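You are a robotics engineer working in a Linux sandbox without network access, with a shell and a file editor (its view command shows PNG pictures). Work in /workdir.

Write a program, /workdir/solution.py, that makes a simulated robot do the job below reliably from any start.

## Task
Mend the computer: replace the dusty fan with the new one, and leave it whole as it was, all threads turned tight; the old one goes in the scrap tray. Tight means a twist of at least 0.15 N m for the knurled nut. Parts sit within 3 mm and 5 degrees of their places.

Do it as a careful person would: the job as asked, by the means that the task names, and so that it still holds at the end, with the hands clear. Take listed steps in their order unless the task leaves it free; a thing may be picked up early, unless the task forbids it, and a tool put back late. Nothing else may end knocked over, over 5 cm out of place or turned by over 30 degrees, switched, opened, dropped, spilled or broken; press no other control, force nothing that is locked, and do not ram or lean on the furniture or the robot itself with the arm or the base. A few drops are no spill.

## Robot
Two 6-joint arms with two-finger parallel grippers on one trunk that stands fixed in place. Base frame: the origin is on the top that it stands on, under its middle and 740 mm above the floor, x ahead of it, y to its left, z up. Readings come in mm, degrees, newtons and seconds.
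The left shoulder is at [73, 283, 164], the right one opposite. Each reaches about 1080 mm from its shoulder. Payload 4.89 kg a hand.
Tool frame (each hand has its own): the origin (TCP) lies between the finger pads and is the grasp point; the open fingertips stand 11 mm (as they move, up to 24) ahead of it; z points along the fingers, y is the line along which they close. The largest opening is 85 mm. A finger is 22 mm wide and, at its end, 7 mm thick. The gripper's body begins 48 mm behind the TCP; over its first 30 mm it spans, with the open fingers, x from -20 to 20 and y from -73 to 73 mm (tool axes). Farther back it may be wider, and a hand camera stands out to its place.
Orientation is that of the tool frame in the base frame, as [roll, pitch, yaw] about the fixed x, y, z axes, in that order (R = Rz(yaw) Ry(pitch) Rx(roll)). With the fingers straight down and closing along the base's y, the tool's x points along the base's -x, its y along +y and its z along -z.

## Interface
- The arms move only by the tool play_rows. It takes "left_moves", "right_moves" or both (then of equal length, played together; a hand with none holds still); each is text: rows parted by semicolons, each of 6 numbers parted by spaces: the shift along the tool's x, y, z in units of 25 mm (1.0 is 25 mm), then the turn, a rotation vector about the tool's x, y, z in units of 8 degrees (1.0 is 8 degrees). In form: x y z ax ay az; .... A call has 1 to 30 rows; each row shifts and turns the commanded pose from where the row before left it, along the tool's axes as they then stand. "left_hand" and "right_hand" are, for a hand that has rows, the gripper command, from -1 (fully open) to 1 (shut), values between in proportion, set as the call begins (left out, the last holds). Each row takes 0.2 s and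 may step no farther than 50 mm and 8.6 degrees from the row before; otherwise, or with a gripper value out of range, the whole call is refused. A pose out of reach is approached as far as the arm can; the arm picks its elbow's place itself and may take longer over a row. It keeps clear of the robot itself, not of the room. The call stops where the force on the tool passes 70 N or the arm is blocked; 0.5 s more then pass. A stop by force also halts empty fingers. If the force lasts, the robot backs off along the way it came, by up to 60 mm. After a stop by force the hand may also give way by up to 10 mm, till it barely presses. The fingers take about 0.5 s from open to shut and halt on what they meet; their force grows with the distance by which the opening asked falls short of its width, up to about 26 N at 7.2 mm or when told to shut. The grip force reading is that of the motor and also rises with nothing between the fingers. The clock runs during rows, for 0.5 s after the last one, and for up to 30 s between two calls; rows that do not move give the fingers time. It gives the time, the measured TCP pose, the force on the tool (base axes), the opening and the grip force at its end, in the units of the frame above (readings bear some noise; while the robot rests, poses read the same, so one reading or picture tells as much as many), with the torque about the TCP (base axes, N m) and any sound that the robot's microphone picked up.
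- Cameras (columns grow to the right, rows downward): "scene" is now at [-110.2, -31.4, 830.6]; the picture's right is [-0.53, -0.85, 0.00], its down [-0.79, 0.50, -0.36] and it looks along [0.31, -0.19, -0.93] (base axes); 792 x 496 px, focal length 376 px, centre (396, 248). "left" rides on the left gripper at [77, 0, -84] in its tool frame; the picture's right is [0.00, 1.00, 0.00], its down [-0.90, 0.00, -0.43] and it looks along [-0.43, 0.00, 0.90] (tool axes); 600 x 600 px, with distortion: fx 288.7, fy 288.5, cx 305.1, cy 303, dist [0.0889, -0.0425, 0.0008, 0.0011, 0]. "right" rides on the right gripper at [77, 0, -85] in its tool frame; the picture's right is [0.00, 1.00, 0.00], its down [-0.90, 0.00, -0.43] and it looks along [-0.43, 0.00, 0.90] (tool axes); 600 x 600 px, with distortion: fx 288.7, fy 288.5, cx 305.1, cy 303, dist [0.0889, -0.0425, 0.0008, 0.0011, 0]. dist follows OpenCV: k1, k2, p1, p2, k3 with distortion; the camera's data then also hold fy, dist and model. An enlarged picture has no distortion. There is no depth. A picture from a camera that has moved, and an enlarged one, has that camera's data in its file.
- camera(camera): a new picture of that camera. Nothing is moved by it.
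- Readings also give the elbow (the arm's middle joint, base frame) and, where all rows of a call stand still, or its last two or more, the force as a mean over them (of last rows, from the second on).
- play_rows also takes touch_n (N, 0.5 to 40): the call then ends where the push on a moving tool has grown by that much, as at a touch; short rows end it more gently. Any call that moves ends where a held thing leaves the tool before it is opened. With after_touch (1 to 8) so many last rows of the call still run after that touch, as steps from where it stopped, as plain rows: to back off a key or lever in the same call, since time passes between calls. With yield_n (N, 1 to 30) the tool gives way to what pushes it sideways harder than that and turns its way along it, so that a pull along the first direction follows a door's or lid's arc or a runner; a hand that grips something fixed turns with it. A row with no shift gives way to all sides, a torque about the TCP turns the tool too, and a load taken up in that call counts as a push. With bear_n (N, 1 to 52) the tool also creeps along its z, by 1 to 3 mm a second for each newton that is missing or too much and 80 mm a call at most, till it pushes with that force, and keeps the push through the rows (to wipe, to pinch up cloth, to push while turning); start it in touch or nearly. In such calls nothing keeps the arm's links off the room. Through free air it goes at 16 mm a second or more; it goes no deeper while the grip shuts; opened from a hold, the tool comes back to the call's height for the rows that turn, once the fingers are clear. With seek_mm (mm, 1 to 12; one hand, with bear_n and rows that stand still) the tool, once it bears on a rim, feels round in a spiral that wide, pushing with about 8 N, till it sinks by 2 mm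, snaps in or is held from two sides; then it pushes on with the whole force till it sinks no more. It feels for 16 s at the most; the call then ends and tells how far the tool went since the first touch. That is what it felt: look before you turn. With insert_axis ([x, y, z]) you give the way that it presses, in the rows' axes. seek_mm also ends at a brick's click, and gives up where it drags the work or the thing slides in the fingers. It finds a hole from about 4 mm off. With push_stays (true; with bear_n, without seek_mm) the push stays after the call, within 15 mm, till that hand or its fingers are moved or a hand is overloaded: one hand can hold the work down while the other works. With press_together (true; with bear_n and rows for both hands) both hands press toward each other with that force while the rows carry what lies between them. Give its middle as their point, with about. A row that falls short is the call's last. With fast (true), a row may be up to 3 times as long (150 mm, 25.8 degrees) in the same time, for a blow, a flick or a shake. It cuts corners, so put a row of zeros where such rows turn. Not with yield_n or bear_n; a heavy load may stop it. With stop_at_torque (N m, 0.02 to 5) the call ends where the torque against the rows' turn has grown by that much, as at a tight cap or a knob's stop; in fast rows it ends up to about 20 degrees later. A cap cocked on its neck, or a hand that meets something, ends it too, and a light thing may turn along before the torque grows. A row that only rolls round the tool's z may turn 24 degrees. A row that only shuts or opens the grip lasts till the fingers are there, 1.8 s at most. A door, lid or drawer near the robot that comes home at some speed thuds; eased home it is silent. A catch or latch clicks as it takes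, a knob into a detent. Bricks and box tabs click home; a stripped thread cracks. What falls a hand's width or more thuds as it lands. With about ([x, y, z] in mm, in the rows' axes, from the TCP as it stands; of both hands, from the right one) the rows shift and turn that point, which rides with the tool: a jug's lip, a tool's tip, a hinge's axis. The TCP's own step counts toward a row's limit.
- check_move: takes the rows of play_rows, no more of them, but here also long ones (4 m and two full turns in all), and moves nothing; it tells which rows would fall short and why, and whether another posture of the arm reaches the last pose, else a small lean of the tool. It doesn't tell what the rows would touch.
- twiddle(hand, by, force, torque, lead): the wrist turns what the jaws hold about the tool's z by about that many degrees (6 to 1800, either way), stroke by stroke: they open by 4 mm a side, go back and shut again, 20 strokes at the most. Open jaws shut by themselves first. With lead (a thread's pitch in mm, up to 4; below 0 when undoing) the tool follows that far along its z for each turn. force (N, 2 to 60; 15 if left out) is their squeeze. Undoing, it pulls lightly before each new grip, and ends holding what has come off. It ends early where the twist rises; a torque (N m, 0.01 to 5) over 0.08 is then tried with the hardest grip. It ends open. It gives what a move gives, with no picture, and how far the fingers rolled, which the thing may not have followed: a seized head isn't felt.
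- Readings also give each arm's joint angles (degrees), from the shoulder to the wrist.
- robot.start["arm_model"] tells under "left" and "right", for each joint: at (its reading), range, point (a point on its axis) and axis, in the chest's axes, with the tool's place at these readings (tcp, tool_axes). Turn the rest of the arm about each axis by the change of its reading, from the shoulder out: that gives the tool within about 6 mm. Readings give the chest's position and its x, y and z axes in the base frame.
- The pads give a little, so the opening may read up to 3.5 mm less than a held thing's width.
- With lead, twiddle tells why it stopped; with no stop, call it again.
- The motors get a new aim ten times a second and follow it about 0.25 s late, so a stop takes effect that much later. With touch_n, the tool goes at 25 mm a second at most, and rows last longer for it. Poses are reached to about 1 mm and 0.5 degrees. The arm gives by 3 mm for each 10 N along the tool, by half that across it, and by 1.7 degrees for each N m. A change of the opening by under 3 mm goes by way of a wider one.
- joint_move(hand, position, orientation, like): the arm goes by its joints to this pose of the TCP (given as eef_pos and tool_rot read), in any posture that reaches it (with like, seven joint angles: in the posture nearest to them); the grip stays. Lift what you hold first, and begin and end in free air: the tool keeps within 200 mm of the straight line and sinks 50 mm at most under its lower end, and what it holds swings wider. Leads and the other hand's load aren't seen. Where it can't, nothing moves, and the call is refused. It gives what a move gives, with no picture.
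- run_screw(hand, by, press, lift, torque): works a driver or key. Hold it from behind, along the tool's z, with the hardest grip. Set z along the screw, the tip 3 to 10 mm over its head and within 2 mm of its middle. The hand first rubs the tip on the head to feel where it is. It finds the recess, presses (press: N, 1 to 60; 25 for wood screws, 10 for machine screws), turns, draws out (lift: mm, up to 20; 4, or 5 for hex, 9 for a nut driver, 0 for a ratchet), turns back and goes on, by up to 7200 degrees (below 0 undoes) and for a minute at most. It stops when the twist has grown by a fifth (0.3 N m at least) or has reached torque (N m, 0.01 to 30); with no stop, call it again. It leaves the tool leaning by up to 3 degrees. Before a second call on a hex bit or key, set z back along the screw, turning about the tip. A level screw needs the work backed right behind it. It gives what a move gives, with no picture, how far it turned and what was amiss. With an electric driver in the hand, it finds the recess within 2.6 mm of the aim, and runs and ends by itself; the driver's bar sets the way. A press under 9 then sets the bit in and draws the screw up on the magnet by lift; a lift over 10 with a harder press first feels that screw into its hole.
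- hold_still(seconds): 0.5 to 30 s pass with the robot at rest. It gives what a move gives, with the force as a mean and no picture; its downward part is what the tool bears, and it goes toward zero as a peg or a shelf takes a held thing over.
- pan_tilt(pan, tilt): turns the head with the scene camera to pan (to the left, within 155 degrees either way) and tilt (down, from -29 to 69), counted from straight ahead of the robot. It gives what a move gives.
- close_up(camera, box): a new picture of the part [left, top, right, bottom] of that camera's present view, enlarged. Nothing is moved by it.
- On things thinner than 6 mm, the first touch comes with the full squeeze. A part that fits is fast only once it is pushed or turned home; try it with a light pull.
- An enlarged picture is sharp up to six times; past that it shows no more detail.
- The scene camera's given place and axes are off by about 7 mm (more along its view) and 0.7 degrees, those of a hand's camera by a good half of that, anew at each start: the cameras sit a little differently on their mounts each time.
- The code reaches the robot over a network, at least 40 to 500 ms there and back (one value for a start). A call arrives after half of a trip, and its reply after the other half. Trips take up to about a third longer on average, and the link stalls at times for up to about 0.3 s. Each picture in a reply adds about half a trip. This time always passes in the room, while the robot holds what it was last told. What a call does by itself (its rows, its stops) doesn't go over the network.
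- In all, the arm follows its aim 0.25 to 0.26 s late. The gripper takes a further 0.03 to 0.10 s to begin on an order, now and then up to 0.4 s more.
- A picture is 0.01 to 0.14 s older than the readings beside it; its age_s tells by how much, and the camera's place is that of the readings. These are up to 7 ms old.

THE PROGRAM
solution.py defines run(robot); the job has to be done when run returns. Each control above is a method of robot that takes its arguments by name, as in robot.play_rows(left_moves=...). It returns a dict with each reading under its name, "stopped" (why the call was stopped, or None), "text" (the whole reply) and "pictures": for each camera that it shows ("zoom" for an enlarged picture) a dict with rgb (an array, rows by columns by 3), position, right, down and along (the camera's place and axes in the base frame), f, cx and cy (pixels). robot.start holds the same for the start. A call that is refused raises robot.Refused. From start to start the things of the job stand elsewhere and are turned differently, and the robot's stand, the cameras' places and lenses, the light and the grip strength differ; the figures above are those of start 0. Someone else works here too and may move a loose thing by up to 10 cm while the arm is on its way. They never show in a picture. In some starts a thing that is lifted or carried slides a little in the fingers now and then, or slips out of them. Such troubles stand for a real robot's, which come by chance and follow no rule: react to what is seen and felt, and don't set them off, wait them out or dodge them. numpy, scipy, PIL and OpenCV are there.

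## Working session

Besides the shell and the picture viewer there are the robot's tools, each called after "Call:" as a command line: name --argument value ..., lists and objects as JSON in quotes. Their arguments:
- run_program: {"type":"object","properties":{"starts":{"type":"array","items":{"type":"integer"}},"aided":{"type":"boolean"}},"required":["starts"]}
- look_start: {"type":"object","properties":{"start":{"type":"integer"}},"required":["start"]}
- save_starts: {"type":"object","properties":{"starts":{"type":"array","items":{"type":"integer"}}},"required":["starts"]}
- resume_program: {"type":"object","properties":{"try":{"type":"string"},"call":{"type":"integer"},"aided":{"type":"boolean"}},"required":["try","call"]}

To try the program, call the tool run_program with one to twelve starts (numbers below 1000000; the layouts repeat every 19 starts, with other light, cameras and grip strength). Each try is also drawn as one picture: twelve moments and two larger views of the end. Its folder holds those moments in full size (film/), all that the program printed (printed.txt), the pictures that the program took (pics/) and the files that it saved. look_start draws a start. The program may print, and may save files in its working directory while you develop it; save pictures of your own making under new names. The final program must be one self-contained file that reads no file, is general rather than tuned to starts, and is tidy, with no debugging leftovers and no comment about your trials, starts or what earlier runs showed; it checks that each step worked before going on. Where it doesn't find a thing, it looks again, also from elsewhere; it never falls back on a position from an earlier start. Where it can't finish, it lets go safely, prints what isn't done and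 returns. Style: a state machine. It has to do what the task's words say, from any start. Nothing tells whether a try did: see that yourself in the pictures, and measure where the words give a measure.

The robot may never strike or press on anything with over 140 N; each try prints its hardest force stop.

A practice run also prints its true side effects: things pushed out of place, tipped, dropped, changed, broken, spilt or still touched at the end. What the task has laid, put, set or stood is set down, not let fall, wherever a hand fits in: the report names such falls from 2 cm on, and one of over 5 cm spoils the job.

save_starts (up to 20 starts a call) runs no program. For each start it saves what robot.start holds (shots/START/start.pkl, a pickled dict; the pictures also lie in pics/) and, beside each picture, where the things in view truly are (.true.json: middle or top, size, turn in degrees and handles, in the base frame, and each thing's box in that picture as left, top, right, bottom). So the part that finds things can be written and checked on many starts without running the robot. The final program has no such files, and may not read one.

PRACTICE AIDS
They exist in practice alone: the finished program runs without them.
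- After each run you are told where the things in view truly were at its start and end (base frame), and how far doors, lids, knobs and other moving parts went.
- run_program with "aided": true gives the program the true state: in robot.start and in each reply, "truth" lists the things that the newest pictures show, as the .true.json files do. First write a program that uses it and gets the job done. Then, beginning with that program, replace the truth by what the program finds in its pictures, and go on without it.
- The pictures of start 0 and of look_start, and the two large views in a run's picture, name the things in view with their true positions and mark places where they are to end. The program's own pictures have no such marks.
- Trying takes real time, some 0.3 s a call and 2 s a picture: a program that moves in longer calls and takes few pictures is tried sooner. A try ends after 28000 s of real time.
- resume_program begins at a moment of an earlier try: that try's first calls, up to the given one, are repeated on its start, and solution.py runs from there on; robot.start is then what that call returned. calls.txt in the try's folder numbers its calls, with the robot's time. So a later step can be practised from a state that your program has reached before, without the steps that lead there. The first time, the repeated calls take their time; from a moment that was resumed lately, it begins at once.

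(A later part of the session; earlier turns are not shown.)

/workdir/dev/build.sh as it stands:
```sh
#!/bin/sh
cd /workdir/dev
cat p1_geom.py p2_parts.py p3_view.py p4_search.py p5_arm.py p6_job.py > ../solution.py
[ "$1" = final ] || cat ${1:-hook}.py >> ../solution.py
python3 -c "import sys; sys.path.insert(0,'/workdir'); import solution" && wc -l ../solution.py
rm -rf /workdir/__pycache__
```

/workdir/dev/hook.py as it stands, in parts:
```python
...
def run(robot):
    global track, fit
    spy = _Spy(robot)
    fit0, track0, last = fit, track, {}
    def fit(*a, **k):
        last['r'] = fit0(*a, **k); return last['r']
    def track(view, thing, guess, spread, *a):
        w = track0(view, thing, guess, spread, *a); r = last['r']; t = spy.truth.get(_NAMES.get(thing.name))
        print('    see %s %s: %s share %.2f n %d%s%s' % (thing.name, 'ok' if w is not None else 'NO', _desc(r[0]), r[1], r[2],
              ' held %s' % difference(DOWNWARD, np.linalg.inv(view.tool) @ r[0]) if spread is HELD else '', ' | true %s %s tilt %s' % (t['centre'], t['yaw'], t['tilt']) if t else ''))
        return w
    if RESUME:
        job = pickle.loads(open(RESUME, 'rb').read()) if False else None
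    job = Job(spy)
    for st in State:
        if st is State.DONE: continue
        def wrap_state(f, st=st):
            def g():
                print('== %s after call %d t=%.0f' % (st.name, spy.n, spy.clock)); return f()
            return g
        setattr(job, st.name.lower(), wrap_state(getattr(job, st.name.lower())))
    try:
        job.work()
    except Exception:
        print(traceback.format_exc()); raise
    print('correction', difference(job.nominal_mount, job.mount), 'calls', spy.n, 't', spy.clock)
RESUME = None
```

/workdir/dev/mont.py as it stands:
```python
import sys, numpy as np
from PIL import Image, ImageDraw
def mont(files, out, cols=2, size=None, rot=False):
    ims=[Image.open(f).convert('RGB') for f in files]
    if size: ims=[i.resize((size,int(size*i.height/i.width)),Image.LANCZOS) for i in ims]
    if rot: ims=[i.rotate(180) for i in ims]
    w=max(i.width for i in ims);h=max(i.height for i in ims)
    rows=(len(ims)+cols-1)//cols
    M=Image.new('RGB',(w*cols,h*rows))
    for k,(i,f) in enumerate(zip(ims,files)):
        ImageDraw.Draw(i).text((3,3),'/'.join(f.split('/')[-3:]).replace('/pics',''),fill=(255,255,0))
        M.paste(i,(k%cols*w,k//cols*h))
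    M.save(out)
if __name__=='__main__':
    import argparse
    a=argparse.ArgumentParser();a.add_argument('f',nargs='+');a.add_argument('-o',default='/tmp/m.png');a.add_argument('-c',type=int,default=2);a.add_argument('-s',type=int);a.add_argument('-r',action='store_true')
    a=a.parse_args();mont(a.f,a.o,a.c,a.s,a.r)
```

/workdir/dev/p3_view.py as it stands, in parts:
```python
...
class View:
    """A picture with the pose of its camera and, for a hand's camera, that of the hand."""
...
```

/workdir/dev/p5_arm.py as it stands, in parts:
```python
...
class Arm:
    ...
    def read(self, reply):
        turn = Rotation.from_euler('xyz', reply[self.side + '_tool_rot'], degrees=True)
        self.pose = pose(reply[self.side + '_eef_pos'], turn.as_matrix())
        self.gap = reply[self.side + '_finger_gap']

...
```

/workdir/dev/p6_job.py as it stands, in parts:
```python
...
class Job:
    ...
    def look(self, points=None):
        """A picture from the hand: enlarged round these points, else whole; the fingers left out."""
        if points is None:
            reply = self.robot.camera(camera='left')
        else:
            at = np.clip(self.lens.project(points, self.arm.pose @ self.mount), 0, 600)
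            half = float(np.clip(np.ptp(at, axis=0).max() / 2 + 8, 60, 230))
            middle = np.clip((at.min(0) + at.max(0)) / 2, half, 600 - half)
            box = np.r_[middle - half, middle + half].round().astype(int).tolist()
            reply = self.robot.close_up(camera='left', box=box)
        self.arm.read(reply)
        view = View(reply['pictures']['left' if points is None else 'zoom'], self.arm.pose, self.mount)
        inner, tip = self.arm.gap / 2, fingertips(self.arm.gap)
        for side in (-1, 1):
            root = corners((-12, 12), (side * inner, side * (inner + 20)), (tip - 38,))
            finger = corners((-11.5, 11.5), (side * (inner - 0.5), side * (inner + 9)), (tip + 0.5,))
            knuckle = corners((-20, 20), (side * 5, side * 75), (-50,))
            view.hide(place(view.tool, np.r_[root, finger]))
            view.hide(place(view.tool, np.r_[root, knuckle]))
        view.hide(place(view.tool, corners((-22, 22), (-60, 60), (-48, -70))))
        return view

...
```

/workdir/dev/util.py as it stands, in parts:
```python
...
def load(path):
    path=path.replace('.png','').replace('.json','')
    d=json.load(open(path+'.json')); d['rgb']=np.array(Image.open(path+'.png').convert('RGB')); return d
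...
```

Call:
run_program --starts '[17,16,3,0]' --aided true

```text
start 17: the program crashed; ended at 20 s after 11 calls; force stops 0; side effects: none; picture: runs/018_start17/film.png
truly, at the start (base frame, mm): fan middle [70.0, -147.0, 8.0], turned 64.0 degrees; air duct middle [196.0, 32.0, 46.0], turned -90.0 degrees; knurled nut middle [196.0, 0.0, 60.0], turned -90.0 degrees; dusty fan middle [196.0, 60.0, 43.0], turned -90.0 degrees; vice jaw middle [790.0, 100.0, 130.0], slid to -0.0 (shut 0.0, open 80.0); vice screw bar middle [790.0, 25.0, 106.0], turned to 0.0 degrees (shut 0.0, open 200.0); scrap tray middle [165.0, -330.0, 13.0], turned -87.0 degrees; computer leaflet middle [556.0, 415.0, 133.0], turned -90.0 degrees
truly, at the end (base frame, mm): fan middle [70.0, -147.0, 8.0], turned 64.0 degrees; air duct middle [196.0, 32.0, 46.0], turned -90.0 degrees; knurled nut middle [196.0, 0.0, 60.0], turned -90.0 degrees; dusty fan middle [196.0, 60.0, 43.0], turned -90.0 degrees; scrap tray top [165.0, -330.0, 4.0], turned -87.0 degrees; class computer middle [214.0, 30.0, 37.0], turned -90.0 degrees; repair board middle [249.0, -30.0, 5.0], turned -90.0 degrees; scrap tray middle [165.0, -330.0, 13.0], turned -87.0 degrees; red banana plug middle [170.0, 410.0, 6.0], turned 94.0 degrees
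truly, parts that move: vice jaw slides from 0 (shut) to 80 (open) mm: -0 at the start, -0 to -0 on the way, -0 at the end; vice screw bar turns from 0 (shut) to 200 (open) degrees: 0 at the start, 0 to 0 on the way, 0 at the end
7  33.7  52.9] yaw -89.8 tilt 0.0 share 0.84 n 550
    see new fan ok: [  70.7 -145.3   17.7] yaw -25.4 tilt 0.0 share 0.72 n 180 | true [70.0, -147.0, 8.0] 64.0 tilt 0
    see scrap tray ok: [ 168.9 -329.4   24.5] yaw -85.7 tilt 0.0 share 0.66 n 137
== CALIBRATE after call 6 t=12
      #7 t=17 rows11  -> [195.2, 36.3, 400.0] [179.9, 0.0, -180.0] F[-0.2, -0.6, -0.1] Tz0.00 gap 85.2 j6 51 
      #8 t=18 rows6  -> [225.2, 35.7, 228.7] [180.0, 0.0, -180.0] F[0.0, -0.2, -0.9] Tz0.00 gap 85.2 j6 48 
      #9 t=20 rows3 {'left_hand': -1.0} -> [225.2, 35.7, 228.8] [180.0, 0.0, -180.0] F[-0.4, -1.0, 0.9] Tz-0.04 gap 85.2 j6 48 
      #10 close_up {'camera': 'left', 'box': [155, 76, 445, 366]}
Traceback (most recent call last):
  File "solution.py", line 1277, in run
    job.work()
    ~~~~~~~~^^
  File "solution.py", line 1208, in work
    state = getattr(self, state.name.lower())()
  File "solution.py", line 1273, in g
    print('== %s after call %d t=%.0f' % (st.name, spy.n, spy.clock)); return f()
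                                                                              ~^^
  File "solution.py", line 1061, in calibrate
    view = self.look(whole.box(where, 20))
  File "solution.py", line 652, in look
    self.arm.read(reply)
    ~~~~~~~~~~~~~^^^^^^^
  File "solution.py", line 479, in read
    turn = Rotation.from_euler('xyz', reply[self.side + '_tool_rot'], degrees=True)
                                      ~~~~~^^^^^^^^^^^^^^^^^^^^^^^^^
KeyError: 'left_tool_rot'

Traceback (most recent call last):
  File "solution.py", line 1277, in run
    job.work()
    ~~~~~~~~^^
  File "solution.py", line 1208, in work
    state = getattr(self, state.name.lower())()
  File "solution.py", line 1273, in g
    print('== %s after call %d t=%.0f' % (st.name, spy.n, spy.clock)); return f()
                                                                              ~^^
  File "solution.py", line 1061, in calibrate
    view = self.look(whole.box(where, 20))
  File "solution.py", line 652, in look
    self.arm.read(reply)
    ~~~~~~~~~~~~~^^^^^^^
  File "solution.py", line 479, in read
    turn = Rotation.from_euler('xyz', reply[self.side + '_tool_rot'], degrees=True)
                                      ~~~~~^^^^^^^^^^^^^^^^^^^^^^^^^
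KeyError: 'left_tool_rot'

start 16: the program crashed; ended at 21 s after 11 calls; force stops 0; side effects: none; picture: runs/018_start16/film.png
truly, at the start (base frame, mm): fan middle [156.0, -7.0, 18.0], turned 144.0 degrees; air duct middle [196.0, 132.0, 46.0], turned -90.0 degrees; knurled nut middle [196.0, 100.0, 60.0], turned -90.0 degrees; dusty fan middle [196.0, 160.0, 43.0], turned -90.0 degrees; scrap tray top [192.0, -232.0, 4.0], turned -93.0 degrees; computer leaflet middle [556.0, 515.0, 133.0], turned -90.0 degrees; vice screw bar middle [790.0, 125.0, 106.0], turned to 0.0 degrees (shut 0.0, open 200.0); vice jaw middle [790.0, 199.0, 130.0], slid to -0.0 (shut 0.0, open 80.0); red patch lead middle [320.0, 530.0, 2.0]
truly, at the end (base frame, mm): fan middle [156.0, -7.0, 18.0], turned 144.0 degrees; air duct middle [196.0, 132.0, 46.0], turned -90.0 degrees; knurled nut middle [196.0, 100.0, 60.0], turned -90.0 degrees; dusty fan middle [196.0, 160.0, 43.0], turned -90.0 degrees; scrap tray top [192.0, -232.0, 4.0], turned -93.0 degrees; class computer middle [214.0, 130.0, 37.0], turned -90.0 degrees; repair board middle [249.0, 70.0, 5.0], turned -90.0 degrees; red banana plug middle [170.0, 510.0, 6.0], turned 94.0 degrees; scrap tray middle [192.0, -232.0, 13.0], turned -93.0 degrees
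truly, parts that move: vice screw bar turns from 0 (shut) to 200 (open) degrees: 0 at the start, 0 to 0 on the way, 0 at the end; vice jaw slides from 0 (shut) to 80 (open) mm: -0 at the start, -0 to -0 on the way, -0 at the end
2.2 140.   52.8] yaw -90.4 tilt 0.0 share 0.78 n 494
    see new fan ok: [152.    0.9  20.5] yaw -35.6 tilt 0.0 share 0.69 n 200 | true [156.0, -7.0, 18.0] 144.0 tilt 0
    see scrap tray ok: [ 180.1 -216.5   37.5] yaw 86.8 tilt 0.0 share 0.67 n 132
== CALIBRATE after call 6 t=13
      #7 t=18 rows9  -> [190.7, 140.5, 399.2] [179.9, 0.1, -180.0] F[-0.4, -0.7, -0.7] Tz-0.02 gap 85.2 j6 39 
      #8 t=20 rows6  -> [221.5, 140.3, 226.9] [179.8, -0.1, 179.5] F[0.8, 0.2, -0.4] Tz0.03 gap 85.2 j6 35 
      #9 t=21 rows3 {'left_hand': -1.0} -> [221.6, 140.2, 227.1] [179.8, 0.0, 179.5] F[-0.1, -0.4, 0.1] Tz-0.01 gap 85.2 j6 35 
      #10 close_up {'camera': 'left', 'box': [155, 78, 445, 369]}
Traceback (most recent call last):
  File "solution.py", line 1277, in run
    job.work()
    ~~~~~~~~^^
  File "solution.py", line 1208, in work
    state = getattr(self, state.name.lower())()
  File "solution.py", line 1273, in g
    print('== %s after call %d t=%.0f' % (st.name, spy.n, spy.clock)); return f()
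                                                                              ~^^
  File "solution.py", line 1061, in calibrate
    view = self.look(whole.box(where, 20))
  File "solution.py", line 652, in look
    self.arm.read(reply)
    ~~~~~~~~~~~~~^^^^^^^
  File "solution.py", line 479, in read
    turn = Rotation.from_euler('xyz', reply[self.side + '_tool_rot'], degrees=True)
                                      ~~~~~^^^^^^^^^^^^^^^^^^^^^^^^^
KeyError: 'left_tool_rot'

Traceback (most recent call last):
  File "solution.py", line 1277, in run
    job.work()
    ~~~~~~~~^^
  File "solution.py", line 1208, in work
    state = getattr(self, state.name.lower())()
  File "solution.py", line 1273, in g
    print('== %s after call %d t=%.0f' % (st.name, spy.n, spy.clock)); return f()
                                                                              ~^^
  File "solution.py", line 1061, in calibrate
    view = self.look(whole.box(where, 20))
  File "solution.py", line 652, in look
    self.arm.read(reply)
    ~~~~~~~~~~~~~^^^^^^^
  File "solution.py", line 479, in read
    turn = Rotation.from_euler('xyz', reply[self.side + '_tool_rot'], degrees=True)
                                      ~~~~~^^^^^^^^^^^^^^^^^^^^^^^^^
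KeyError: 'left_tool_rot'

start 3: the program crashed; ended at 22 s after 11 calls; force stops 0; side effects: none; picture: runs/018_start3/film.png
truly, at the start (base frame, mm): fan middle [151.0, -183.0, 18.0], turned 59.0 degrees; air duct middle [196.0, 32.0, 46.0], turned -90.0 degrees; knurled nut middle [196.0, 0.0, 60.0], turned -90.0 degrees; dusty fan middle [196.0, 60.0, 43.0], turned -90.0 degrees; vice jaw middle [790.0, 99.0, 130.0], slid to -0.0 (shut 0.0, open 80.0); vice screw bar middle [790.0, 25.0, 106.0], turned to 0.0 degrees (shut 0.0, open 200.0)
truly, at the end (base frame, mm): fan middle [151.0, -183.0, 18.0], turned 59.0 degrees; air duct middle [196.0, 32.0, 46.0], turned -90.0 degrees; knurled nut middle [196.0, 0.0, 60.0], turned -90.0 degrees; dusty fan middle [196.0, 60.0, 43.0], turned -90.0 degrees; scrap tray top [183.0, -333.0, 4.0], turned -82.0 degrees; class computer middle [214.0, 30.0, 37.0], turned -90.0 degrees; repair board middle [249.0, -30.0, 5.0], turned -90.0 degrees; red banana plug middle [170.0, 410.0, 6.0], turned 94.0 degrees; scrap tray middle [183.0, -333.0, 13.0], turned -82.0 degrees
truly, parts that move: vice jaw slides from 0 (shut) to 80 (open) mm: -0 at the start, -0 to -0 on the way, -0 at the end; vice screw bar turns from 0 (shut) to 200 (open) degrees: 0 at the start, 0 to 0 on the way, 0 at the end
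1.7  42.6  53.1] yaw -90.5 tilt 0.0 share 0.83 n 546
    see new fan ok: [ 156.6 -173.6   19.5] yaw -31.2 tilt 0.0 share 0.78 n 180 | true [151.0, -183.0, 18.0] 59.0 tilt 0
    see scrap tray ok: [ 187.4 -322.1   23.7] yaw -82.0 tilt 0.0 share 0.77 n 137
== CALIBRATE after call 6 t=12
      #7 t=18 rows11  -> [202.5, 41.5, 399.8] [179.9, 0.0, -180.0] F[0.0, -0.3, 0.1] Tz0.02 gap 85.2 j6 50 
      #8 t=20 rows6  -> [234.9, 41.8, 227.8] [179.8, 0.1, 179.5] F[-1.0, 0.8, -0.4] Tz0.03 gap 85.2 j6 46 
      #9 t=21 rows3 {'left_hand': -1.0} -> [234.8, 41.7, 227.8] [179.8, 0.1, 179.5] F[-0.2, -0.4, -0.3] Tz0.01 gap 85.2 j6 46 
      #10 close_up {'camera': 'left', 'box': [155, 72, 448, 365]}
Traceback (most recent call last):
  File "solution.py", line 1277, in run
    job.work()
    ~~~~~~~~^^
  File "solution.py", line 1208, in work
    state = getattr(self, state.name.lower())()
  File "solution.py", line 1273, in g
    print('== %s after call %d t=%.0f' % (st.name, spy.n, spy.clock)); return f()
                                                                              ~^^
  File "solution.py", line 1061, in calibrate
    view = self.look(whole.box(where, 20))
  File "solution.py", line 652, in look
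    self.arm.read(reply)
    ~~~~~~~~~~~~~^^^^^^^
  File "solution.py", line 479, in read
    turn = Rotation.from_euler('xyz', reply[self.side + '_tool_rot'], degrees=True)
                                      ~~~~~^^^^^^^^^^^^^^^^^^^^^^^^^
KeyError: 'left_tool_rot'

Traceback (most recent call last):
  File "solution.py", line 1277, in run
    job.work()
    ~~~~~~~~^^
  File "solution.py", line 1208, in work
    state = getattr(self, state.name.lower())()
  File "solution.py", line 1273, in g
    print('== %s after call %d t=%.0f' % (st.name, spy.n, spy.clock)); return f()
                                                                              ~^^
  File "solution.py", line 1061, in calibrate
    view = self.look(whole.box(where, 20))
  File "solution.py", line 652, in look
    self.arm.read(reply)
    ~~~~~~~~~~~~~^^^^^^^
  File "solution.py", line 479, in read
    turn = Rotation.from_euler('xyz', reply[self.side + '_tool_rot'], degrees=True)
                                      ~~~~~^^^^^^^^^^^^^^^^^^^^^^^^^
KeyError: 'left_tool_rot'

start 0: the program crashed; ended at 22 s after 11 calls; force stops 0; side effects: none; picture: runs/018_start0/film.png
truly, at the start (base frame, mm): fan middle [217.0, -42.0, 18.0], turned -42.0 degrees; air duct middle [146.0, 132.0, 46.0], turned -90.0 degrees; knurled nut middle [146.0, 100.0, 60.0], turned -90.0 degrees; dusty fan middle [146.0, 160.0, 43.0], turned -90.0 degrees; scrap tray top [176.0, -221.0, 4.0], turned -94.0 degrees; computer leaflet middle [506.0, 515.0, 133.0], turned -90.0 degrees; vice jaw middle [740.0, 199.0, 130.0], slid to -0.0 (shut 0.0, open 80.0); vice screw bar middle [740.0, 125.0, 106.0], turned to 0.0 degrees (shut 0.0, open 200.0); red patch lead middle [270.0, 530.0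, 2.0]; yellow patch lead middle [270.0, 594.0, 2.0]; class computer middle [164.0, 130.0, 37.0], turned -90.0 degrees; repair board middle [199.0, 70.0, 5.0], turned -90.0 degrees
truly, at the end (base frame, mm): fan middle [217.0, -42.0, 18.0], turned -42.0 degrees; air duct middle [146.0, 132.0, 46.0], turned -90.0 degrees; knurled nut middle [146.0, 100.0, 60.0], turned -90.0 degrees; dusty fan middle [146.0, 160.0, 43.0], turned -90.0 degrees; scrap tray top [176.0, -221.0, 4.0], turned -94.0 degrees; class computer middle [164.0, 130.0, 37.0], turned -90.0 degrees; repair board middle [199.0, 70.0, 5.0], turned -90.0 degrees; scrap tray middle [176.0, -221.0, 13.0], turned -94.0 degrees
truly, parts that move: vice jaw slides from 0 (shut) to 80 (open) mm: -0 at the start, -0 to -0 on the way, -0 at the end; vice screw bar turns from 0 (shut) to 200 (open) degrees: 0 at the start, 0 to 0 on the way, 0 at the end
0.84 n 494 | true [164.0, 130.0, 37.0] -90.0 tilt 0
    see new fan ok: [223.3 -56.6  23.3] yaw -42.3 tilt 0.0 share 0.76 n 200 | true [217.0, -42.0, 18.0] -42.0 tilt 0
    see scrap tray ok: [ 176.4 -230.4   44.7] yaw 87.0 tilt 0.0 share 0.61 n 132
== CALIBRATE after call 6 t=13
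      #7 t=18 rows10  -> [148.9, 116.3, 400.9] [179.9, 0.1, 179.9] F[0.7, -0.1, 0.1] Tz-0.01 gap 85.2 j6 49 
      #8 t=20 rows6  -> [179.0, 118.2, 228.6] [-180.0, 0.0, 179.9] F[-0.4, -0.5, 0.6] Tz-0.01 gap 85.2 j6 44 
      #9 t=22 rows3 {'left_hand': -1.0} -> [179.0, 118.1, 228.7] [-180.0, 0.0, 179.9] F[0.5, -0.5, 0.6] Tz-0.02 gap 85.2 j6 44 
      #10 close_up {'camera': 'left', 'box': [156, 78, 445, 367]}
Traceback (most recent call last):
  File "solution.py", line 1277, in run
    job.work()
    ~~~~~~~~^^
  File "solution.py", line 1208, in work
    state = getattr(self, state.name.lower())()
  File "solution.py", line 1273, in g
    print('== %s after call %d t=%.0f' % (st.name, spy.n, spy.clock)); return f()
                                                                              ~^^
  File "solution.py", line 1061, in calibrate
    view = self.look(whole.box(where, 20))
  File "solution.py", line 652, in look
    self.arm.read(reply)
    ~~~~~~~~~~~~~^^^^^^^
  File "solution.py", line 479, in read
    turn = Rotation.from_euler('xyz', reply[self.side + '_tool_rot'], degrees=True)
                                      ~~~~~^^^^^^^^^^^^^^^^^^^^^^^^^
KeyError: 'left_tool_rot'

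Traceback (most recent call last):
  File "solution.py", line 1277, in run
    job.work()
    ~~~~~~~~^^
  File "solution.py", line 1208, in work
    state = getattr(self, state.name.lower())()
  File "solution.py", line 1273, in g
    print('== %s after call %d t=%.0f' % (st.name, spy.n, spy.clock)); return f()
                                                                              ~^^
  File "solution.py", line 1061, in calibrate
    view = self.look(whole.box(where, 20))
  File "solution.py", line 652, in look
    self.arm.read(reply)
    ~~~~~~~~~~~~~^^^^^^^
  File "solution.py", line 479, in read
    turn = Rotation.from_euler('xyz', reply[self.side + '_tool_rot'], degrees=True)
                                      ~~~~~^^^^^^^^^^^^^^^^^^^^^^^^^
KeyError: 'left_tool_rot'
```

```bash
cd /workdir; cat > dev/ed.py <<'EOF'
def sub(path, old, new):
    path='/workdir/dev/'+path
    s=open(path).read()
    assert s.count(old)==1, (path, s.count(old), old)
    open(path,'w').write(s.replace(old,new))
EOF
cd dev; python3 - <<'EOF'
from ed import sub
sub('p6_job.py',"reply = self.robot.camera(camera='left')","picture = self.robot.camera(camera='left')['pictures']['left']")
sub('p6_job.py','''reply = self.robot.close_up(camera='left', box=box)
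        self.arm.read(reply)
        view = View(reply['pictures']['left' if points is None else 'zoom'], self.arm.pose, self.mount)
''','''picture = self.robot.close_up(camera='left', box=box)['pictures']['zoom']
        view = View(picture, self.arm.pose, self.mount)
''')
sub('hook.py',"print(traceback.format_exc()); raise","raise")
sub('hook.py',"    print('correction'","    print(' ' * 1500); print('correction'")
EOF
./build.sh
```

```text
1280 ../solution.py
```

Call:
run_program --starts '[17,16,3,0]' --aided true

```text
start 17: the program ran to its end; ended at 483 s after 380 calls; force stops 0; side effects: none; picture: runs/019_start17/film.png
truly, at the start (base frame, mm): fan middle [70.0, -147.0, 8.0], turned 64.0 degrees; air duct middle [196.0, 32.0, 46.0], turned -90.0 degrees; knurled nut middle [196.0, 0.0, 60.0], turned -90.0 degrees; dusty fan middle [196.0, 60.0, 43.0], turned -90.0 degrees; vice jaw middle [790.0, 100.0, 130.0], slid to -0.0 (shut 0.0, open 80.0); vice screw bar middle [790.0, 25.0, 106.0], turned to 0.0 degrees (shut 0.0, open 200.0); scrap tray middle [165.0, -330.0, 13.0], turned -87.0 degrees; computer leaflet middle [556.0, 415.0, 133.0], turned -90.0 degrees
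truly, at the end (base frame, mm): fan middle [195.0, 62.0, 43.0], turned -91.0 degrees; air duct middle [195.0, 34.0, 46.0], turned -91.0 degrees; knurled nut middle [194.0, 1.0, 60.0], turned 112.0 degrees; dusty fan middle [171.0, -329.0, 12.0], turned 168.0 degrees; scrap tray top [165.0, -330.0, 4.0], turned -87.0 degrees; computer leaflet middle [556.0, 415.0, 133.0], turned -90.0 degrees; red patch lead middle [320.0, 430.0, 2.0]; yellow patch lead middle [320.0, 494.0, 2.0]; black patch lead middle [320.0, 558.0, 2.0]
truly, parts that move: vice jaw slides from 0 (shut) to 80 (open) mm: -0 at the start, -0 to -0 on the way, -0 at the end; vice screw bar turns from 0 (shut) to 200 (open) degrees: 0 at the start, 0 to 0 on the way, 0 at the end
e [213.0, 31.0, 37.0] -91.0 tilt 0
      #326 close_up {'camera': 'left', 'box': [167, 137, 465, 435]}
    see computer ok: [194.7  33.4  53.6] yaw -91.1 tilt 0.0 share 0.96 n 255 | true [213.0, 31.0, 37.0] -91.0 tilt 0
    see duct ok: [194.3  33.8  53.7] yaw -90.7 tilt 0.4 share 0.89 n 212 | true [195.0, 34.0, 46.0] -91.0 tilt 0
      #327 close_up {'camera': 'left', 'box': [167, 137, 465, 436]}
    see computer ok: [194.7  33.5  53.6] yaw -91.0 tilt 0.1 share 0.96 n 255 | true [213.0, 31.0, 37.0] -91.0 tilt 0
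    see nut ok: [194.2   1.1  67.1] yaw -91.0 tilt 0.1 share 1.00 n 48 | true [194.0, 1.0, 60.0] 112.0 tilt 0
      #328 t=480 rows7  -> [196.0, 31.2, 398.7] [179.9, 0.0, -174.4] F[-0.4, 1.2, -0.2] Tz0.00 gap 54.4 j6 57 
      #329 t=483 rows11 {'left_hand': -1.0} -> [398.5, 417.2, 400.4] [-179.9, -0.2, -179.7] F[0.1, 0.1, 0.4] Tz-0.03 gap 85.1 j6 -23 
The fan is replaced, the computer is whole and the nut is tight.
                                                                                                                                                                                                                                                                                                                                                                                                                                                                                                                                                                                                                                                                                                                                                                                                                                                                                                                                                                                                                                                                                                                                                                                                                                                                                                                                                                                                                                                                                                                                                            
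correction [-3.  -3.6  1.3 -0.1 -0.1  0.1] calls 329 t 483.2

start 16: the program ran to its end; ended at 470 s after 312 calls; force stops 0; side effects: none; picture: runs/019_start16/film.png
truly, at the start (base frame, mm): fan middle [156.0, -7.0, 18.0], turned 144.0 degrees; air duct middle [196.0, 132.0, 46.0], turned -90.0 degrees; knurled nut middle [196.0, 100.0, 60.0], turned -90.0 degrees; dusty fan middle [196.0, 160.0, 43.0], turned -90.0 degrees; scrap tray top [192.0, -232.0, 4.0], turned -93.0 degrees; computer leaflet middle [556.0, 515.0, 133.0], turned -90.0 degrees; vice screw bar middle [790.0, 125.0, 106.0], turned to 0.0 degrees (shut 0.0, open 200.0); vice jaw middle [790.0, 199.0, 130.0], slid to -0.0 (shut 0.0, open 80.0); red patch lead middle [320.0, 530.0, 2.0]
truly, at the end (base frame, mm): fan middle [194.0, 161.0, 43.0], turned -92.0 degrees; air duct middle [194.0, 133.0, 46.0], turned -92.0 degrees; knurled nut middle [193.0, 102.0, 60.0], turned 124.0 degrees; dusty fan middle [192.0, -234.0, 12.0], turned -153.0 degrees; scrap tray top [192.0, -232.0, 4.0], turned -93.0 degrees; computer leaflet middle [556.0, 515.0, 133.0], turned -90.0 degrees; red patch lead middle [320.0, 530.0, 2.0]; yellow patch lead middle [320.0, 594.0, 2.0]
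truly, parts that move: vice screw bar turns from 0 (shut) to 200 (open) degrees: 0 at the start, 0 to 0 on the way, 0 at the end; vice jaw slides from 0 (shut) to 80 (open) mm: -0 at the start, -0 to -0 on the way, -0 at the end
 131.0, 37.0] -92.0 tilt 0
      #286 close_up {'camera': 'left', 'box': [151, 120, 458, 427]}
    see computer ok: [193.5 134.2  53.6] yaw -91.7 tilt 0.1 share 0.96 n 253 | true [211.0, 131.0, 37.0] -92.0 tilt 0
    see duct ok: [193.5 133.5  53.6] yaw -91.9 tilt 0.3 share 0.93 n 206 | true [194.0, 133.0, 46.0] -92.0 tilt 0
      #287 close_up {'camera': 'left', 'box': [151, 120, 458, 426]}
    see computer ok: [193.5 134.3  53.6] yaw -91.7 tilt 0.1 share 0.97 n 253 | true [211.0, 131.0, 37.0] -92.0 tilt 0
    see nut ok: [192.  102.1  68.6] yaw -91.7 tilt 0.1 share 1.00 n 48 | true [193.0, 102.0, 60.0] 124.0 tilt 0
      #288 t=468 rows7  -> [193.4, 136.0, 400.2] [-179.9, -0.2, -164.5] F[-0.3, 0.0, 0.3] Tz-0.04 gap 42.4 j6 55 
      #289 t=470 rows9 {'left_hand': -1.0} -> [398.7, 422.7, 397.5] [-179.7, -0.1, -179.8] F[-1.1, 0.7, -0.5] Tz0.04 gap 85.0 j6 -24 
The fan is replaced, the computer is whole and the nut is tight.
                                                                                                                                                                                                                                                                                                                                                                                                                                                                                                                                                                                                                                                                                                                                                                                                                                                                                                                                                                                                                                                                                                                                                                                                                                                                                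                                                                                                                                                                                                                                                                            
correction [ 0.4  1.7  1.1  0.1  0.  -0. ] calls 289 t 470.3

start 3: the program ran to its end; ended at 519 s after 327 calls; force stops 0; side effects: none; picture: runs/019_start3/film.png
truly, at the start (base frame, mm): fan middle [151.0, -183.0, 18.0], turned 59.0 degrees; air duct middle [196.0, 32.0, 46.0], turned -90.0 degrees; knurled nut middle [196.0, 0.0, 60.0], turned -90.0 degrees; dusty fan middle [196.0, 60.0, 43.0], turned -90.0 degrees; vice jaw middle [790.0, 99.0, 130.0], slid to -0.0 (shut 0.0, open 80.0); vice screw bar middle [790.0, 25.0, 106.0], turned to 0.0 degrees (shut 0.0, open 200.0)
truly, at the end (base frame, mm): fan middle [195.0, 61.0, 43.0], turned -91.0 degrees; air duct middle [195.0, 33.0, 46.0], turned -91.0 degrees; knurled nut middle [194.0, 0.0, 60.0], turned 94.0 degrees; dusty fan middle [184.0, -332.0, 12.0], turned 158.0 degrees; scrap tray top [183.0, -333.0, 4.0], turned -82.0 degrees; computer leaflet middle [549.0, 408.0, 133.0], turned -90.0 degrees; red patch lead middle [320.0, 430.0, 2.0]; yellow patch lead middle [320.0, 494.0, 2.0]; black patch lead middle [320.0, 558.0, 2.0]
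truly, parts that move: vice jaw slides from 0 (shut) to 80 (open) mm: -0 at the start, -0 to -0 on the way, -0 at the end; vice screw bar turns from 0 (shut) to 200 (open) degrees: 0 at the start, 0 to 0 on the way, 0 at the end
 [213.0, 30.0, 37.0] -91.0 tilt 0
      #294 close_up {'camera': 'left', 'box': [153, 133, 455, 435]}
    see computer ok: [195.   32.6  53.9] yaw -90.7 tilt 0.1 share 0.95 n 231 | true [213.0, 30.0, 37.0] -91.0 tilt 0
    see duct ok: [194.9  32.8  53.9] yaw -91.1 tilt 0.4 share 0.90 n 206 | true [195.0, 33.0, 46.0] -91.0 tilt 0
      #295 close_up {'camera': 'left', 'box': [153, 133, 455, 435]}
    see computer ok: [195.   32.6  54. ] yaw -90.7 tilt 0.1 share 0.95 n 231 | true [213.0, 30.0, 37.0] -91.0 tilt 0
    see nut ok: [194.4   0.3  68.2] yaw -90.7 tilt 0.1 share 1.00 n 48 | true [194.0, 0.0, 60.0] 94.0 tilt 0
      #296 t=516 rows7  -> [194.8, 32.4, 398.1] [-180.0, 0.0, -174.5] F[-0.1, 0.6, -0.4] Tz-0.01 gap 42.3 j6 57 
      #297 t=519 rows11 {'left_hand': -1.0} -> [397.4, 424.2, 398.6] [-179.8, -0.2, -179.1] F[0.6, -0.4, 0.3] Tz0.01 gap 85.2 j6 -23 
The fan is replaced, the computer is whole and the nut is tight.
                                                                                                                                                                                                                                                                                                                                                                                                                                                                                                                                                                                                                                                                                                                                                                                                                                                                                                                                                                                                                                                                                                                                                                                                                                                                                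                                                                                                                                                                                                                                                                            
correction [ 1.5  1.1  2.6  0.   0.  -0.3] calls 297 t 519.1

start 0: the program ran to its end; ended at 186 s after 133 calls; force stops 0; side effects: none; picture: runs/019_start0/film.png
truly, at the start (base frame, mm): fan middle [217.0, -42.0, 18.0], turned -42.0 degrees; air duct middle [146.0, 132.0, 46.0], turned -90.0 degrees; knurled nut middle [146.0, 100.0, 60.0], turned -90.0 degrees; dusty fan middle [146.0, 160.0, 43.0], turned -90.0 degrees; scrap tray top [176.0, -221.0, 4.0], turned -94.0 degrees; computer leaflet middle [506.0, 515.0, 133.0], turned -90.0 degrees; vice jaw middle [740.0, 199.0, 130.0], slid to -0.0 (shut 0.0, open 80.0); vice screw bar middle [740.0, 125.0, 106.0], turned to 0.0 degrees (shut 0.0, open 200.0); red patch lead middle [270.0, 530.0, 2.0]; yellow patch lead middle [270.0, 594.0, 2.0]; class computer middle [164.0, 130.0, 37.0], turned -90.0 degrees; repair board middle [199.0, 70.0, 5.0], turned -90.0 degrees
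truly, at the end (base frame, mm): fan middle [217.0, -42.0, 18.0], turned -42.0 degrees; air duct middle [146.0, 132.0, 46.0], turned -90.0 degrees; knurled nut middle [146.0, 100.0, 60.0], turned -90.0 degrees; dusty fan middle [146.0, 160.0, 43.0], turned -90.0 degrees; scrap tray top [176.0, -221.0, 4.0], turned -94.0 degrees; computer leaflet middle [506.0, 515.0, 133.0], turned -90.0 degrees; red patch lead middle [270.0, 530.0, 2.0]
truly, parts that move: vice jaw slides from 0 (shut) to 80 (open) mm: -0 at the start, -0 to -0 on the way, -0 at the end; vice screw bar turns from 0 (shut) to 200 (open) degrees: 0 at the start, 0 to 0 on the way, 0 at the end
tilt 0.2 share 0.96 n 321 | true [164.0, 130.0, 37.0] -90.0 tilt 0
    see nut NO: [146.2  99.8  68. ] yaw -89.9 tilt 0.2 share 1.00 n 48 | true [146.0, 100.0, 60.0] -90.0 tilt 0
Trying to unscrew the nut: the nut is not on its stud.
      #114 t=176 rows3 {'left_hand': -0.28} -> [146.6, 100.3, 82.1] [-179.9, 0.1, -21.0] F[-0.3, 0.0, -0.3] Tz0.00 gap 54.5 j6 -150 
      #115 t=177 rows4  -> [147.0, 99.7, 110.7] [180.0, 0.1, -21.0] F[-0.2, -0.4, -0.9] Tz0.06 gap 54.5 j6 -150 
Not done: unscrew the nut; put the nut aside; put the duct aside; put the dusty fan in the scrap tray; fit the new fan; fit the duct; set the nut on its stud; run the nut down; tighten the nut; look the work over.
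      #116 t=180 rows8  -> [144.3, 101.4, 399.6] [180.0, 0.1, -21.0] F[0.1, -1.1, 0.3] Tz0.01 gap 54.5 j6 -150 
      #117 t=186 rows27 {'left_hand': -1.0} -> [400.1, 419.6, 400.7] [180.0, 0.0, -179.9] F[1.1, -0.1, 0.5] Tz0.05 gap 85.5 j6 -23 
                                                                                                                                                                                                                                                                                                                                                                                                                                                                                                                                                                                                                                                                                                                                                                                                                                                                                                                                                                                                                                                                                                                                                                                                                                                                                                                                                                                                                                                                                                                                                            
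correction [-0.6 -2.5  0.7  0.1 -0.1 -0.2] calls 117 t 185.8
```

```bash
cd /workdir; cat > dev/sum.sh <<'EOF'
#!/bin/sh
for r in "$@"; do echo "#### $r"; grep -E "^==|^Trying|^While|^Not done|^The fan|NO:|seek_mm|check:|left the tool|sound|heard|Error" $r/printed.txt | sed "s/{'camera': 'left', 'box'://; s/stopped in row/STOP/" | cut -c1-${W:-200} | awk '/^==/{printf "%s(%s) ", $2, $5; next}{print "\n" $0}' | grep -v '^$' | uniq; done
EOF
chmod +x dev/sum.sh; dev/sum.sh runs/019_start17 runs/019_start16 runs/019_start3; grep -h -o '"name": "computer leaflet"[^}]*' -r shots/3 runs/019_start3/pics | cut -c1-120 | uniq -c | head; python3 -c "
import json,glob
for f in sorted(glob.glob('shots/3/*/*.true.json')+glob.glob('shots/3/*.true.json')+glob.glob('runs/019_start3/pics/*.true.json')):
    for t in (lambda j: j if isinstance(j,list) else j.get('things',[]))(json.load(open(f))):
        if 'leaflet' in t['name']: print(f,t.get('centre'))
" | head -20
```

```text
#### runs/019_start17
SURVEY(0) CALIBRATE(6) 
    see computer NO: [194.9  32.6  55.8] yaw -89.7 tilt 0.1 share 0.94 n 590 | true [214.0, 30.0, 37.0] -90.0 tilt 0
    see computer NO: [184.4  32.5  55.9] yaw -89.7 tilt 0.1 share 0.44 n 590 | true [214.0, 30.0, 37.0] -90.0 tilt 0
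    see computer NO: [195.2  17.4  54.9] yaw -89.9 tilt 0.8 share 0.46 n 600 | true [214.0, 30.0, 37.0] -90.0 tilt 0
    see computer NO: [192.4  42.2  54.3] yaw -95.7 tilt 2.5 share 0.29 n 586 | true [214.0, 30.0, 37.0] -90.0 tilt 0
UNSCREW(22) STOW_NUT(85) STOW_DUCT(92) 
Trying to put the duct aside: the duct has slipped out of the fingers.
STOW_DUCT(107) SCRAP_FAN(125) 
      check: left hand would fall short: row 4, 5 (row 4: the arm would meet the other arm; short by 44.0 mm and 6.0 degree
      check: left hand would fall short: row 5 (row 5: the arm would meet the other arm; short by 28.0 mm and 0.0 degrees; 
      check: left hand would fall short: row 5 (row 5: the arm would meet the other arm; short by 31.0 mm and 1.0 degrees; 
    see scrap tray NO: [ 166.9 -326.5   19.9] yaw -86.3 tilt 0.0 share 0.48 n 107 | true [165.0, -330.0, 13.0] -87.0 tilt 0
      check: left hand would fall short: row 2, 3 (row 2: the arm would meet the other arm; short by 10.0 mm and 0.0 degree
      check: left hand would fall short: row 2, 3 (row 2: the arm would meet the other arm; short by 3.0 mm and 9.0 degrees
      check: left hand would fall short: row 2, 3 (row 2: the arm would meet the other arm; short by 11.0 mm and 30.0 degre
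      check: left hand would fall short: row 2, 3 (row 2: the arm would meet the other arm; short by 4.0 mm and 0.0 degrees
      check: left hand would fall short: row 2, 3 (row 2: the arm would meet the other arm; short by 17.0 mm and 0.0 degree
      check: left hand would fall short: row 3 (row 3: the arm would meet the robot's body; short by 20.0 mm and 0.0 degree
      check: left hand would fall short: row 2, 3 (row 2: the arm would meet the other arm; short by 11.0 mm and 16.0 degre
      check: left hand would fall short: row 2, 3, 4, 5, 6 (row 2: the arm would meet the other arm; short by 0.0 mm and 5.
      check: left hand would fall short: row 2, 3, 4, 5, 6 (row 2: the arm would meet the other arm; short by 1.0 mm and 11
      check: left hand would fall short: row 2, 3, 4, 5, 6, 7 (row 2: the arm would meet the other arm; short by 0.0 mm and
      check: left hand would fall short: row 2, 3, 4, 5, 6 (row 2: the arm would meet the other arm; short by 1.0 mm and 14
      check: left hand would fall short: row 2, 3, 4, 5, 6 (row 2: the arm would meet the other arm; short by 1.0 mm and 7.
      check: left hand would fall short: row 2, 3 (row 2: the arm would meet the robot's body; short by 4.0 mm and 3.0 degr
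      check: left hand would fall short: row 2 (row 2: the arm would meet the other arm; short by 28.0 mm and 0.0 degrees; 
FIT_FAN(151) FIT_DUCT(174) 
      #187 t=284 rows25  -> [351.8, -36.9, 62.9] [-179.9, -0.1, 89.5] F[0.6, 0.4, 0.4] Tz0.01 gap 0.0 j6 -47 ['STOP 14 (left hand): the held thing left the tool; the commanded pose is now the measured
Trying to fit the duct: the duct has slipped out of the fingers.
FIT_DUCT(189) 
    see duct NO: [351.  -37.5  53.5] yaw -94.6 tilt 0.1 share 0.06 n 140 | true [415.0, -71.0, 7.0] -83.0 tilt 0
    see duct NO: [391.3  -1.5  53.8] yaw 96.9 tilt 0.0 share 0.22 n 133 | true [415.0, -71.0, 7.0] -83.0 tilt 0
    see duct NO: [368.9 -37.1  49.8] yaw 6.9 tilt 0.0 share 0.22 n 199 | true [415.0, -71.0, 7.0] -83.0 tilt 0
    see duct NO: [324.6 -42.   54.3] yaw -62.3 tilt 0.0 share 0.09 n 150 | true [415.0, -71.0, 7.0] -83.0 tilt 0
    see duct NO: [381.3 -52.   57. ] yaw -119.4 tilt 0.0 share 0.15 n 142 | true [415.0, -71.0, 7.0] -83.0 tilt 0
FIT_NUT(224) RUN_NUT(244) TIGHTEN(298) INSPECT(312) 
    see computer NO: [195.   33.7  53.4] yaw -91.1 tilt 0.0 share 0.95 n 240 | true [213.0, 31.0, 37.0] -91.0 tilt 0
    see computer NO: [222.   28.4  53.5] yaw 89.0 tilt 0.0 share 0.47 n 290 | true [213.0, 31.0, 37.0] -91.0 tilt 0
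    see computer NO: [206.3  33.5  53.4] yaw -91.1 tilt 0.0 share 0.48 n 230 | true [213.0, 31.0, 37.0] -91.0 tilt 0
    see computer NO: [183.4  33.9  53.5] yaw -91.0 tilt 0.0 share 0.52 n 255 | true [213.0, 31.0, 37.0] -91.0 tilt 0
Trying to look the work over: the computer is not where it was.
INSPECT(320) 
The fan is replaced, the computer is whole and the nut is tight.
#### runs/019_start16
SURVEY(0) CALIBRATE(6) UNSCREW(22) STOW_NUT(77) STOW_DUCT(84) SCRAP_FAN(107) 
    see scrap tray NO: [ 181.8 -217.    35.9] yaw 85.7 tilt 0.0 share 0.15 n 162 | true [192.0, -232.0, 13.0] -93.0 tilt 0
FIT_FAN(131) 
    see new fan NO: [154.6   2.   14.1] yaw -35.7 tilt 0.0 share 0.39 n 180 | true [156.0, -7.0, 18.0] 144.0 tilt 0
FIT_DUCT(158) FIT_NUT(183) RUN_NUT(213) TIGHTEN(267) INSPECT(280) 
The fan is replaced, the computer is whole and the nut is tight.
#### runs/019_start3
SURVEY(0) CALIBRATE(6) UNSCREW(22) STOW_NUT(86) STOW_DUCT(93) SCRAP_FAN(112) 
    see scrap tray NO: [ 186.  -322.7   22.3] yaw -81.8 tilt 0.0 share 0.27 n 162 | true [183.0, -333.0, 13.0] -82.0 tilt 0
      check: left hand would fall short: row 4, 5 (row 4: the arm would meet the other arm; short by 42.0 mm and 6.0 degree
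      check: left hand would fall short: row 4, 5 (row 4: the arm would meet the other arm; short by 14.0 mm and 3.0 degree
      check: left hand would fall short: row 4, 5 (row 4: the arm would meet the other arm; short by 19.0 mm and 4.0 degree
      check: left hand would fall short: row 4, 5 (row 4: the arm would meet the other arm; short by 10.0 mm and 2.0 degree
      check: left hand would fall short: row 2 (row 2: the arm would meet the other arm; short by 11.0 mm and 0.0 degrees; 
FIT_FAN(135) 
    see new fan NO: [ 154.4 -172.8   23.8] yaw -29.0 tilt 0.0 share 0.23 n 180 | true [151.0, -183.0, 18.0] 59.0 tilt 0
FIT_DUCT(156) FIT_NUT(184) 
    see nut NO: [433.   31.7  14.1] yaw -84.9 tilt 0.1 share 0.00 n 48 | true [443.0, -57.0, 7.0] 120.0 tilt 0
RUN_NUT(208) TIGHTEN(270) INSPECT(288) 
The fan is replaced, the computer is whole and the nut is tight.
```

```bash
cd /workdir; ls runs/019_start0/pics | grep png | sed -n 8,16p; python3 dev/mont.py $(ls runs/019_start0/pics/*zoom.png | sed -n '6,9p') -c 4 -s 400 -o /tmp/m.png; grep "see nut" runs/019_start0/printed.txt | head -4 | cut -c1-150
```

```text
028_zoom.png
033_zoom.png
036_zoom.png
040_left.png
043_zoom.png
049_scene.png
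053_zoom.png
056_zoom.png
058_zoom.png
    see nut ok: [146.2  99.8  67.6] yaw -90.0 tilt 0.0 share 1.00 n 48 | true [146.0, 100.0, 60.0] -90.0 tilt 0
    see nut NO: [146.3  99.8  68. ] yaw -90.0 tilt 0.1 share 1.00 n 48 | true [146.0, 100.0, 60.0] -90.0 tilt 0
    see nut ok: [145.9  99.9  67.8] yaw -90.0 tilt 0.1 share 1.00 n 48 | true [146.0, 100.0, 60.0] -90.0 tilt 0
    see nut NO: [146.2  99.5  67.9] yaw -89.9 tilt 0.1 share 1.00 n 48 | true [146.0, 100.0, 60.0] -90.0 tilt 0
```

```bash
cd /workdir; grep -n "close_up\|camera" runs/019_start0/printed.txt | sed -n 1,16p | cut -c1-100; grep -n -B8 -m2 "see nut NO" runs/019_start0/printed.txt | cut -c1-170; ls runs/019_start0/pics/*.png | xargs -n1 basename | tr '\n' ' '; ls shots/3 shots/3/pics; python3 -c "
import json
j=json.load(open('shots/3/pics/000_scene.true.json')); print(str(j)[:1500])"
```

```text
7:      #6 camera {'camera': 'scene'}
15:      #10 close_up {'camera': 'left', 'box': [156, 78, 445, 368]}
19:      #13 close_up {'camera': 'left', 'box': [150, 107, 457, 414]}
23:      #16 close_up {'camera': 'left', 'box': [70, 0, 530, 460]}
30:      #19 close_up {'camera': 'left', 'box': [73, 6, 487, 420]}
34:      #22 close_up {'camera': 'left', 'box': [126, 0, 582, 456]}
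38:      #24 close_up {'camera': 'left', 'box': [112, 0, 572, 460]}
45:      #26 camera {'camera': 'left'}
48:      #28 close_up {'camera': 'left', 'box': [115, 0, 575, 460]}
57:      #32 camera {'camera': 'scene'}
60:      #34 close_up {'camera': 'left', 'box': [73, 46, 529, 502]}
64:      #36 close_up {'camera': 'left', 'box': [21, 52, 429, 460]}
68:      #38 close_up {'camera': 'left', 'box': [0, 36, 455, 491]}
76:      #42 close_up {'camera': 'left', 'box': [37, 0, 497, 460]}
79:      #44 close_up {'camera': 'left', 'box': [24, 54, 428, 458]}
86:      #49 close_up {'camera': 'left', 'box': [0, 34, 458, 491]}
62-    see computer ok: [145.9 132.6  54. ] yaw -89.9 tilt 0.0 share 0.96 n 315 | true [164.0, 130.0, 37.0] -90.0 tilt 0
63-      #35 t=75 rows28 {'left_hand': 0.0117647058823529} -> [146.5, 99.6, 110.1] [180.0, 0.1, -21.1] F[0.1, -0.1, -0.8] Tz0.00 gap 42.2 j6 -150 
64-      #36 close_up {'camera': 'left', 'box': [21, 52, 429, 460]}
65-    see computer ok: [146.1 132.2  54.2] yaw -90.0 tilt 0.0 share 0.94 n 335 | true [164.0, 130.0, 37.0] -90.0 tilt 0
66-    see nut ok: [146.2  99.8  67.6] yaw -90.0 tilt 0.0 share 1.00 n 48 | true [146.0, 100.0, 60.0] -90.0 tilt 0
67-      #37 t=78 rows10 {'touch_n': 6} -> [146.2, 99.7, 82.8] [180.0, 0.1, -21.1] F[0.5, 0.2, 0.2] Tz-0.01 gap 42.2 j6 -150 
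68-      #38 close_up {'camera': 'left', 'box': [0, 36, 455, 491]}
69-    see computer ok: [146.3 132.3  54.2] yaw -90.0 tilt 0.1 share 0.96 n 321 | true [164.0, 130.0, 37.0] -90.0 tilt 0
70:    see nut NO: [146.3  99.8  68. ] yaw -90.0 tilt 0.1 share 1.00 n 48 | true [146.0, 100.0, 60.0] -90.0 tilt 0
--
80-    see computer ok: [145.9 132.4  54.4] yaw -90.0 tilt 0.1 share 0.94 n 335 | true [164.0, 130.0, 37.0] -90.0 tilt 0
81-    see nut ok: [145.9  99.9  67.8] yaw -90.0 tilt 0.1 share 1.00 n 48 | true [146.0, 100.0, 60.0] -90.0 tilt 0
82-      #45 t=87 rows2  -> [146.8, 99.1, 110.7] [180.0, 0.1, -21.0] F[-0.4, 0.1, 0.5] Tz0.01 gap 42.5 j6 -150 
83-      #46 t=88 rows2  -> [145.8, 99.4, 111.8] [180.0, 0.1, -21.0] F[-0.7, 0.3, -0.2] Tz0.02 gap 42.5 j6 -150 
84-      #47 t=89 rows2  -> [146.0, 100.3, 111.8] [180.0, 0.1, -21.0] F[0.1, 0.5, -0.6] Tz-0.01 gap 42.5 j6 -150 
85-      #48 t=92 rows11 {'touch_n': 6} -> [145.4, 100.5, 81.3] [180.0, 0.1, -21.0] F[-0.4, -0.2, -0.5] Tz0.00 gap 42.5 j6 -150 
86-      #49 close_up {'camera': 'left', 'box': [0, 34, 458, 491]}
87-    see computer ok: [146.2 132.   54.1] yaw -89.9 tilt 0.1 share 0.96 n 319 | true [164.0, 130.0, 37.0] -90.0 tilt 0
88:    see nut NO: [146.2  99.5  67.9] yaw -89.9 tilt 0.1 share 1.00 n 48 | true [146.0, 100.0, 60.0] -90.0 tilt 0
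000_left.png 000_right.png 000_scene.png 007_scene.png 013_zoom.png 018_zoom.png 023_zoom.png 028_zoom.png 033_zoom.png 036_zoom.png 040_left.png 043_zoom.png 049_scene.png 053_zoom.png 056_zoom.png 058_zoom.png 064_zoom.png 067_zoom.png 073_zoom.png 079_zoom.png 081_zoom.png 086_zoom.png 091_zoom.png 094_zoom.png 101_zoom.png 106_zoom.png 109_zoom.png 112_zoom.png 118_zoom.png 120_zoom.png 129_zoom.png 135_zoom.png 137_zoom.png 141_zoom.png 146_zoom.png 148_zoom.png 153_zoom.png shots/3:
pics
start.pkl

shots/3/pics:
000_left.json
000_left.png
000_left.true.json
000_right.json
000_right.png
000_right.true.json
000_scene.json
000_scene.png
000_scene.true.json
{'time_s': 0.0, 'things': [{'name': 'fan', 'centre': [151.0, -183.0, 18.0], 'size': [50.0, 50.0, 15.0], 'yaw': 59.0, 'tilt': 0, 'foot_top_z': [10.0, 25.0], 'box': [374, 275, 394, 296]}, {'name': 'air duct', 'centre': [196.0, 32.0, 46.0], 'size': [113.0, 57.0, 14.0], 'yaw': -90.0, 'tilt': 0, 'foot_top_z': [39.0, 53.0], 'box': [269, 290, 324, 337]}, {'name': 'knurled nut', 'centre': [196.0, 0.0, 60.0], 'size': [25.0, 25.0, 14.0], 'yaw': -90.0, 'tilt': 0, 'foot_top_z': [53.0, 67.0], 'box': [302, 298, 313, 309]}, {'name': 'dusty fan', 'centre': [196.0, 60.0, 43.0], 'size': [50.0, 50.0, 15.0], 'yaw': -90.0, 'tilt': 0, 'foot_top_z': [35.0, 50.0], 'box': [276, 309, 294, 328]}, {'name': 'vice jaw', 'centre': [790.0, 99.0, 130.0], 'moves': 'slides', 'axis': [0.0, -1.0, 0.0], 'now': -0.0, 'shut_open': [0.0, 80.0], 'box': [126, 103, 203, 166]}, {'name': 'vice screw bar', 'centre': [790.0, 25.0, 106.0], 'handles': [[790.0, 23.0, 106.0]], 'moves': 'turns', 'axis': [0.0, -1.0, 0.0], 'pivot': [790.0, 41.0, 106.0], 'now': 0.0, 'shut_open': [0.0, 200.0], 'box': [192, 115, 214, 153]}]}
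```

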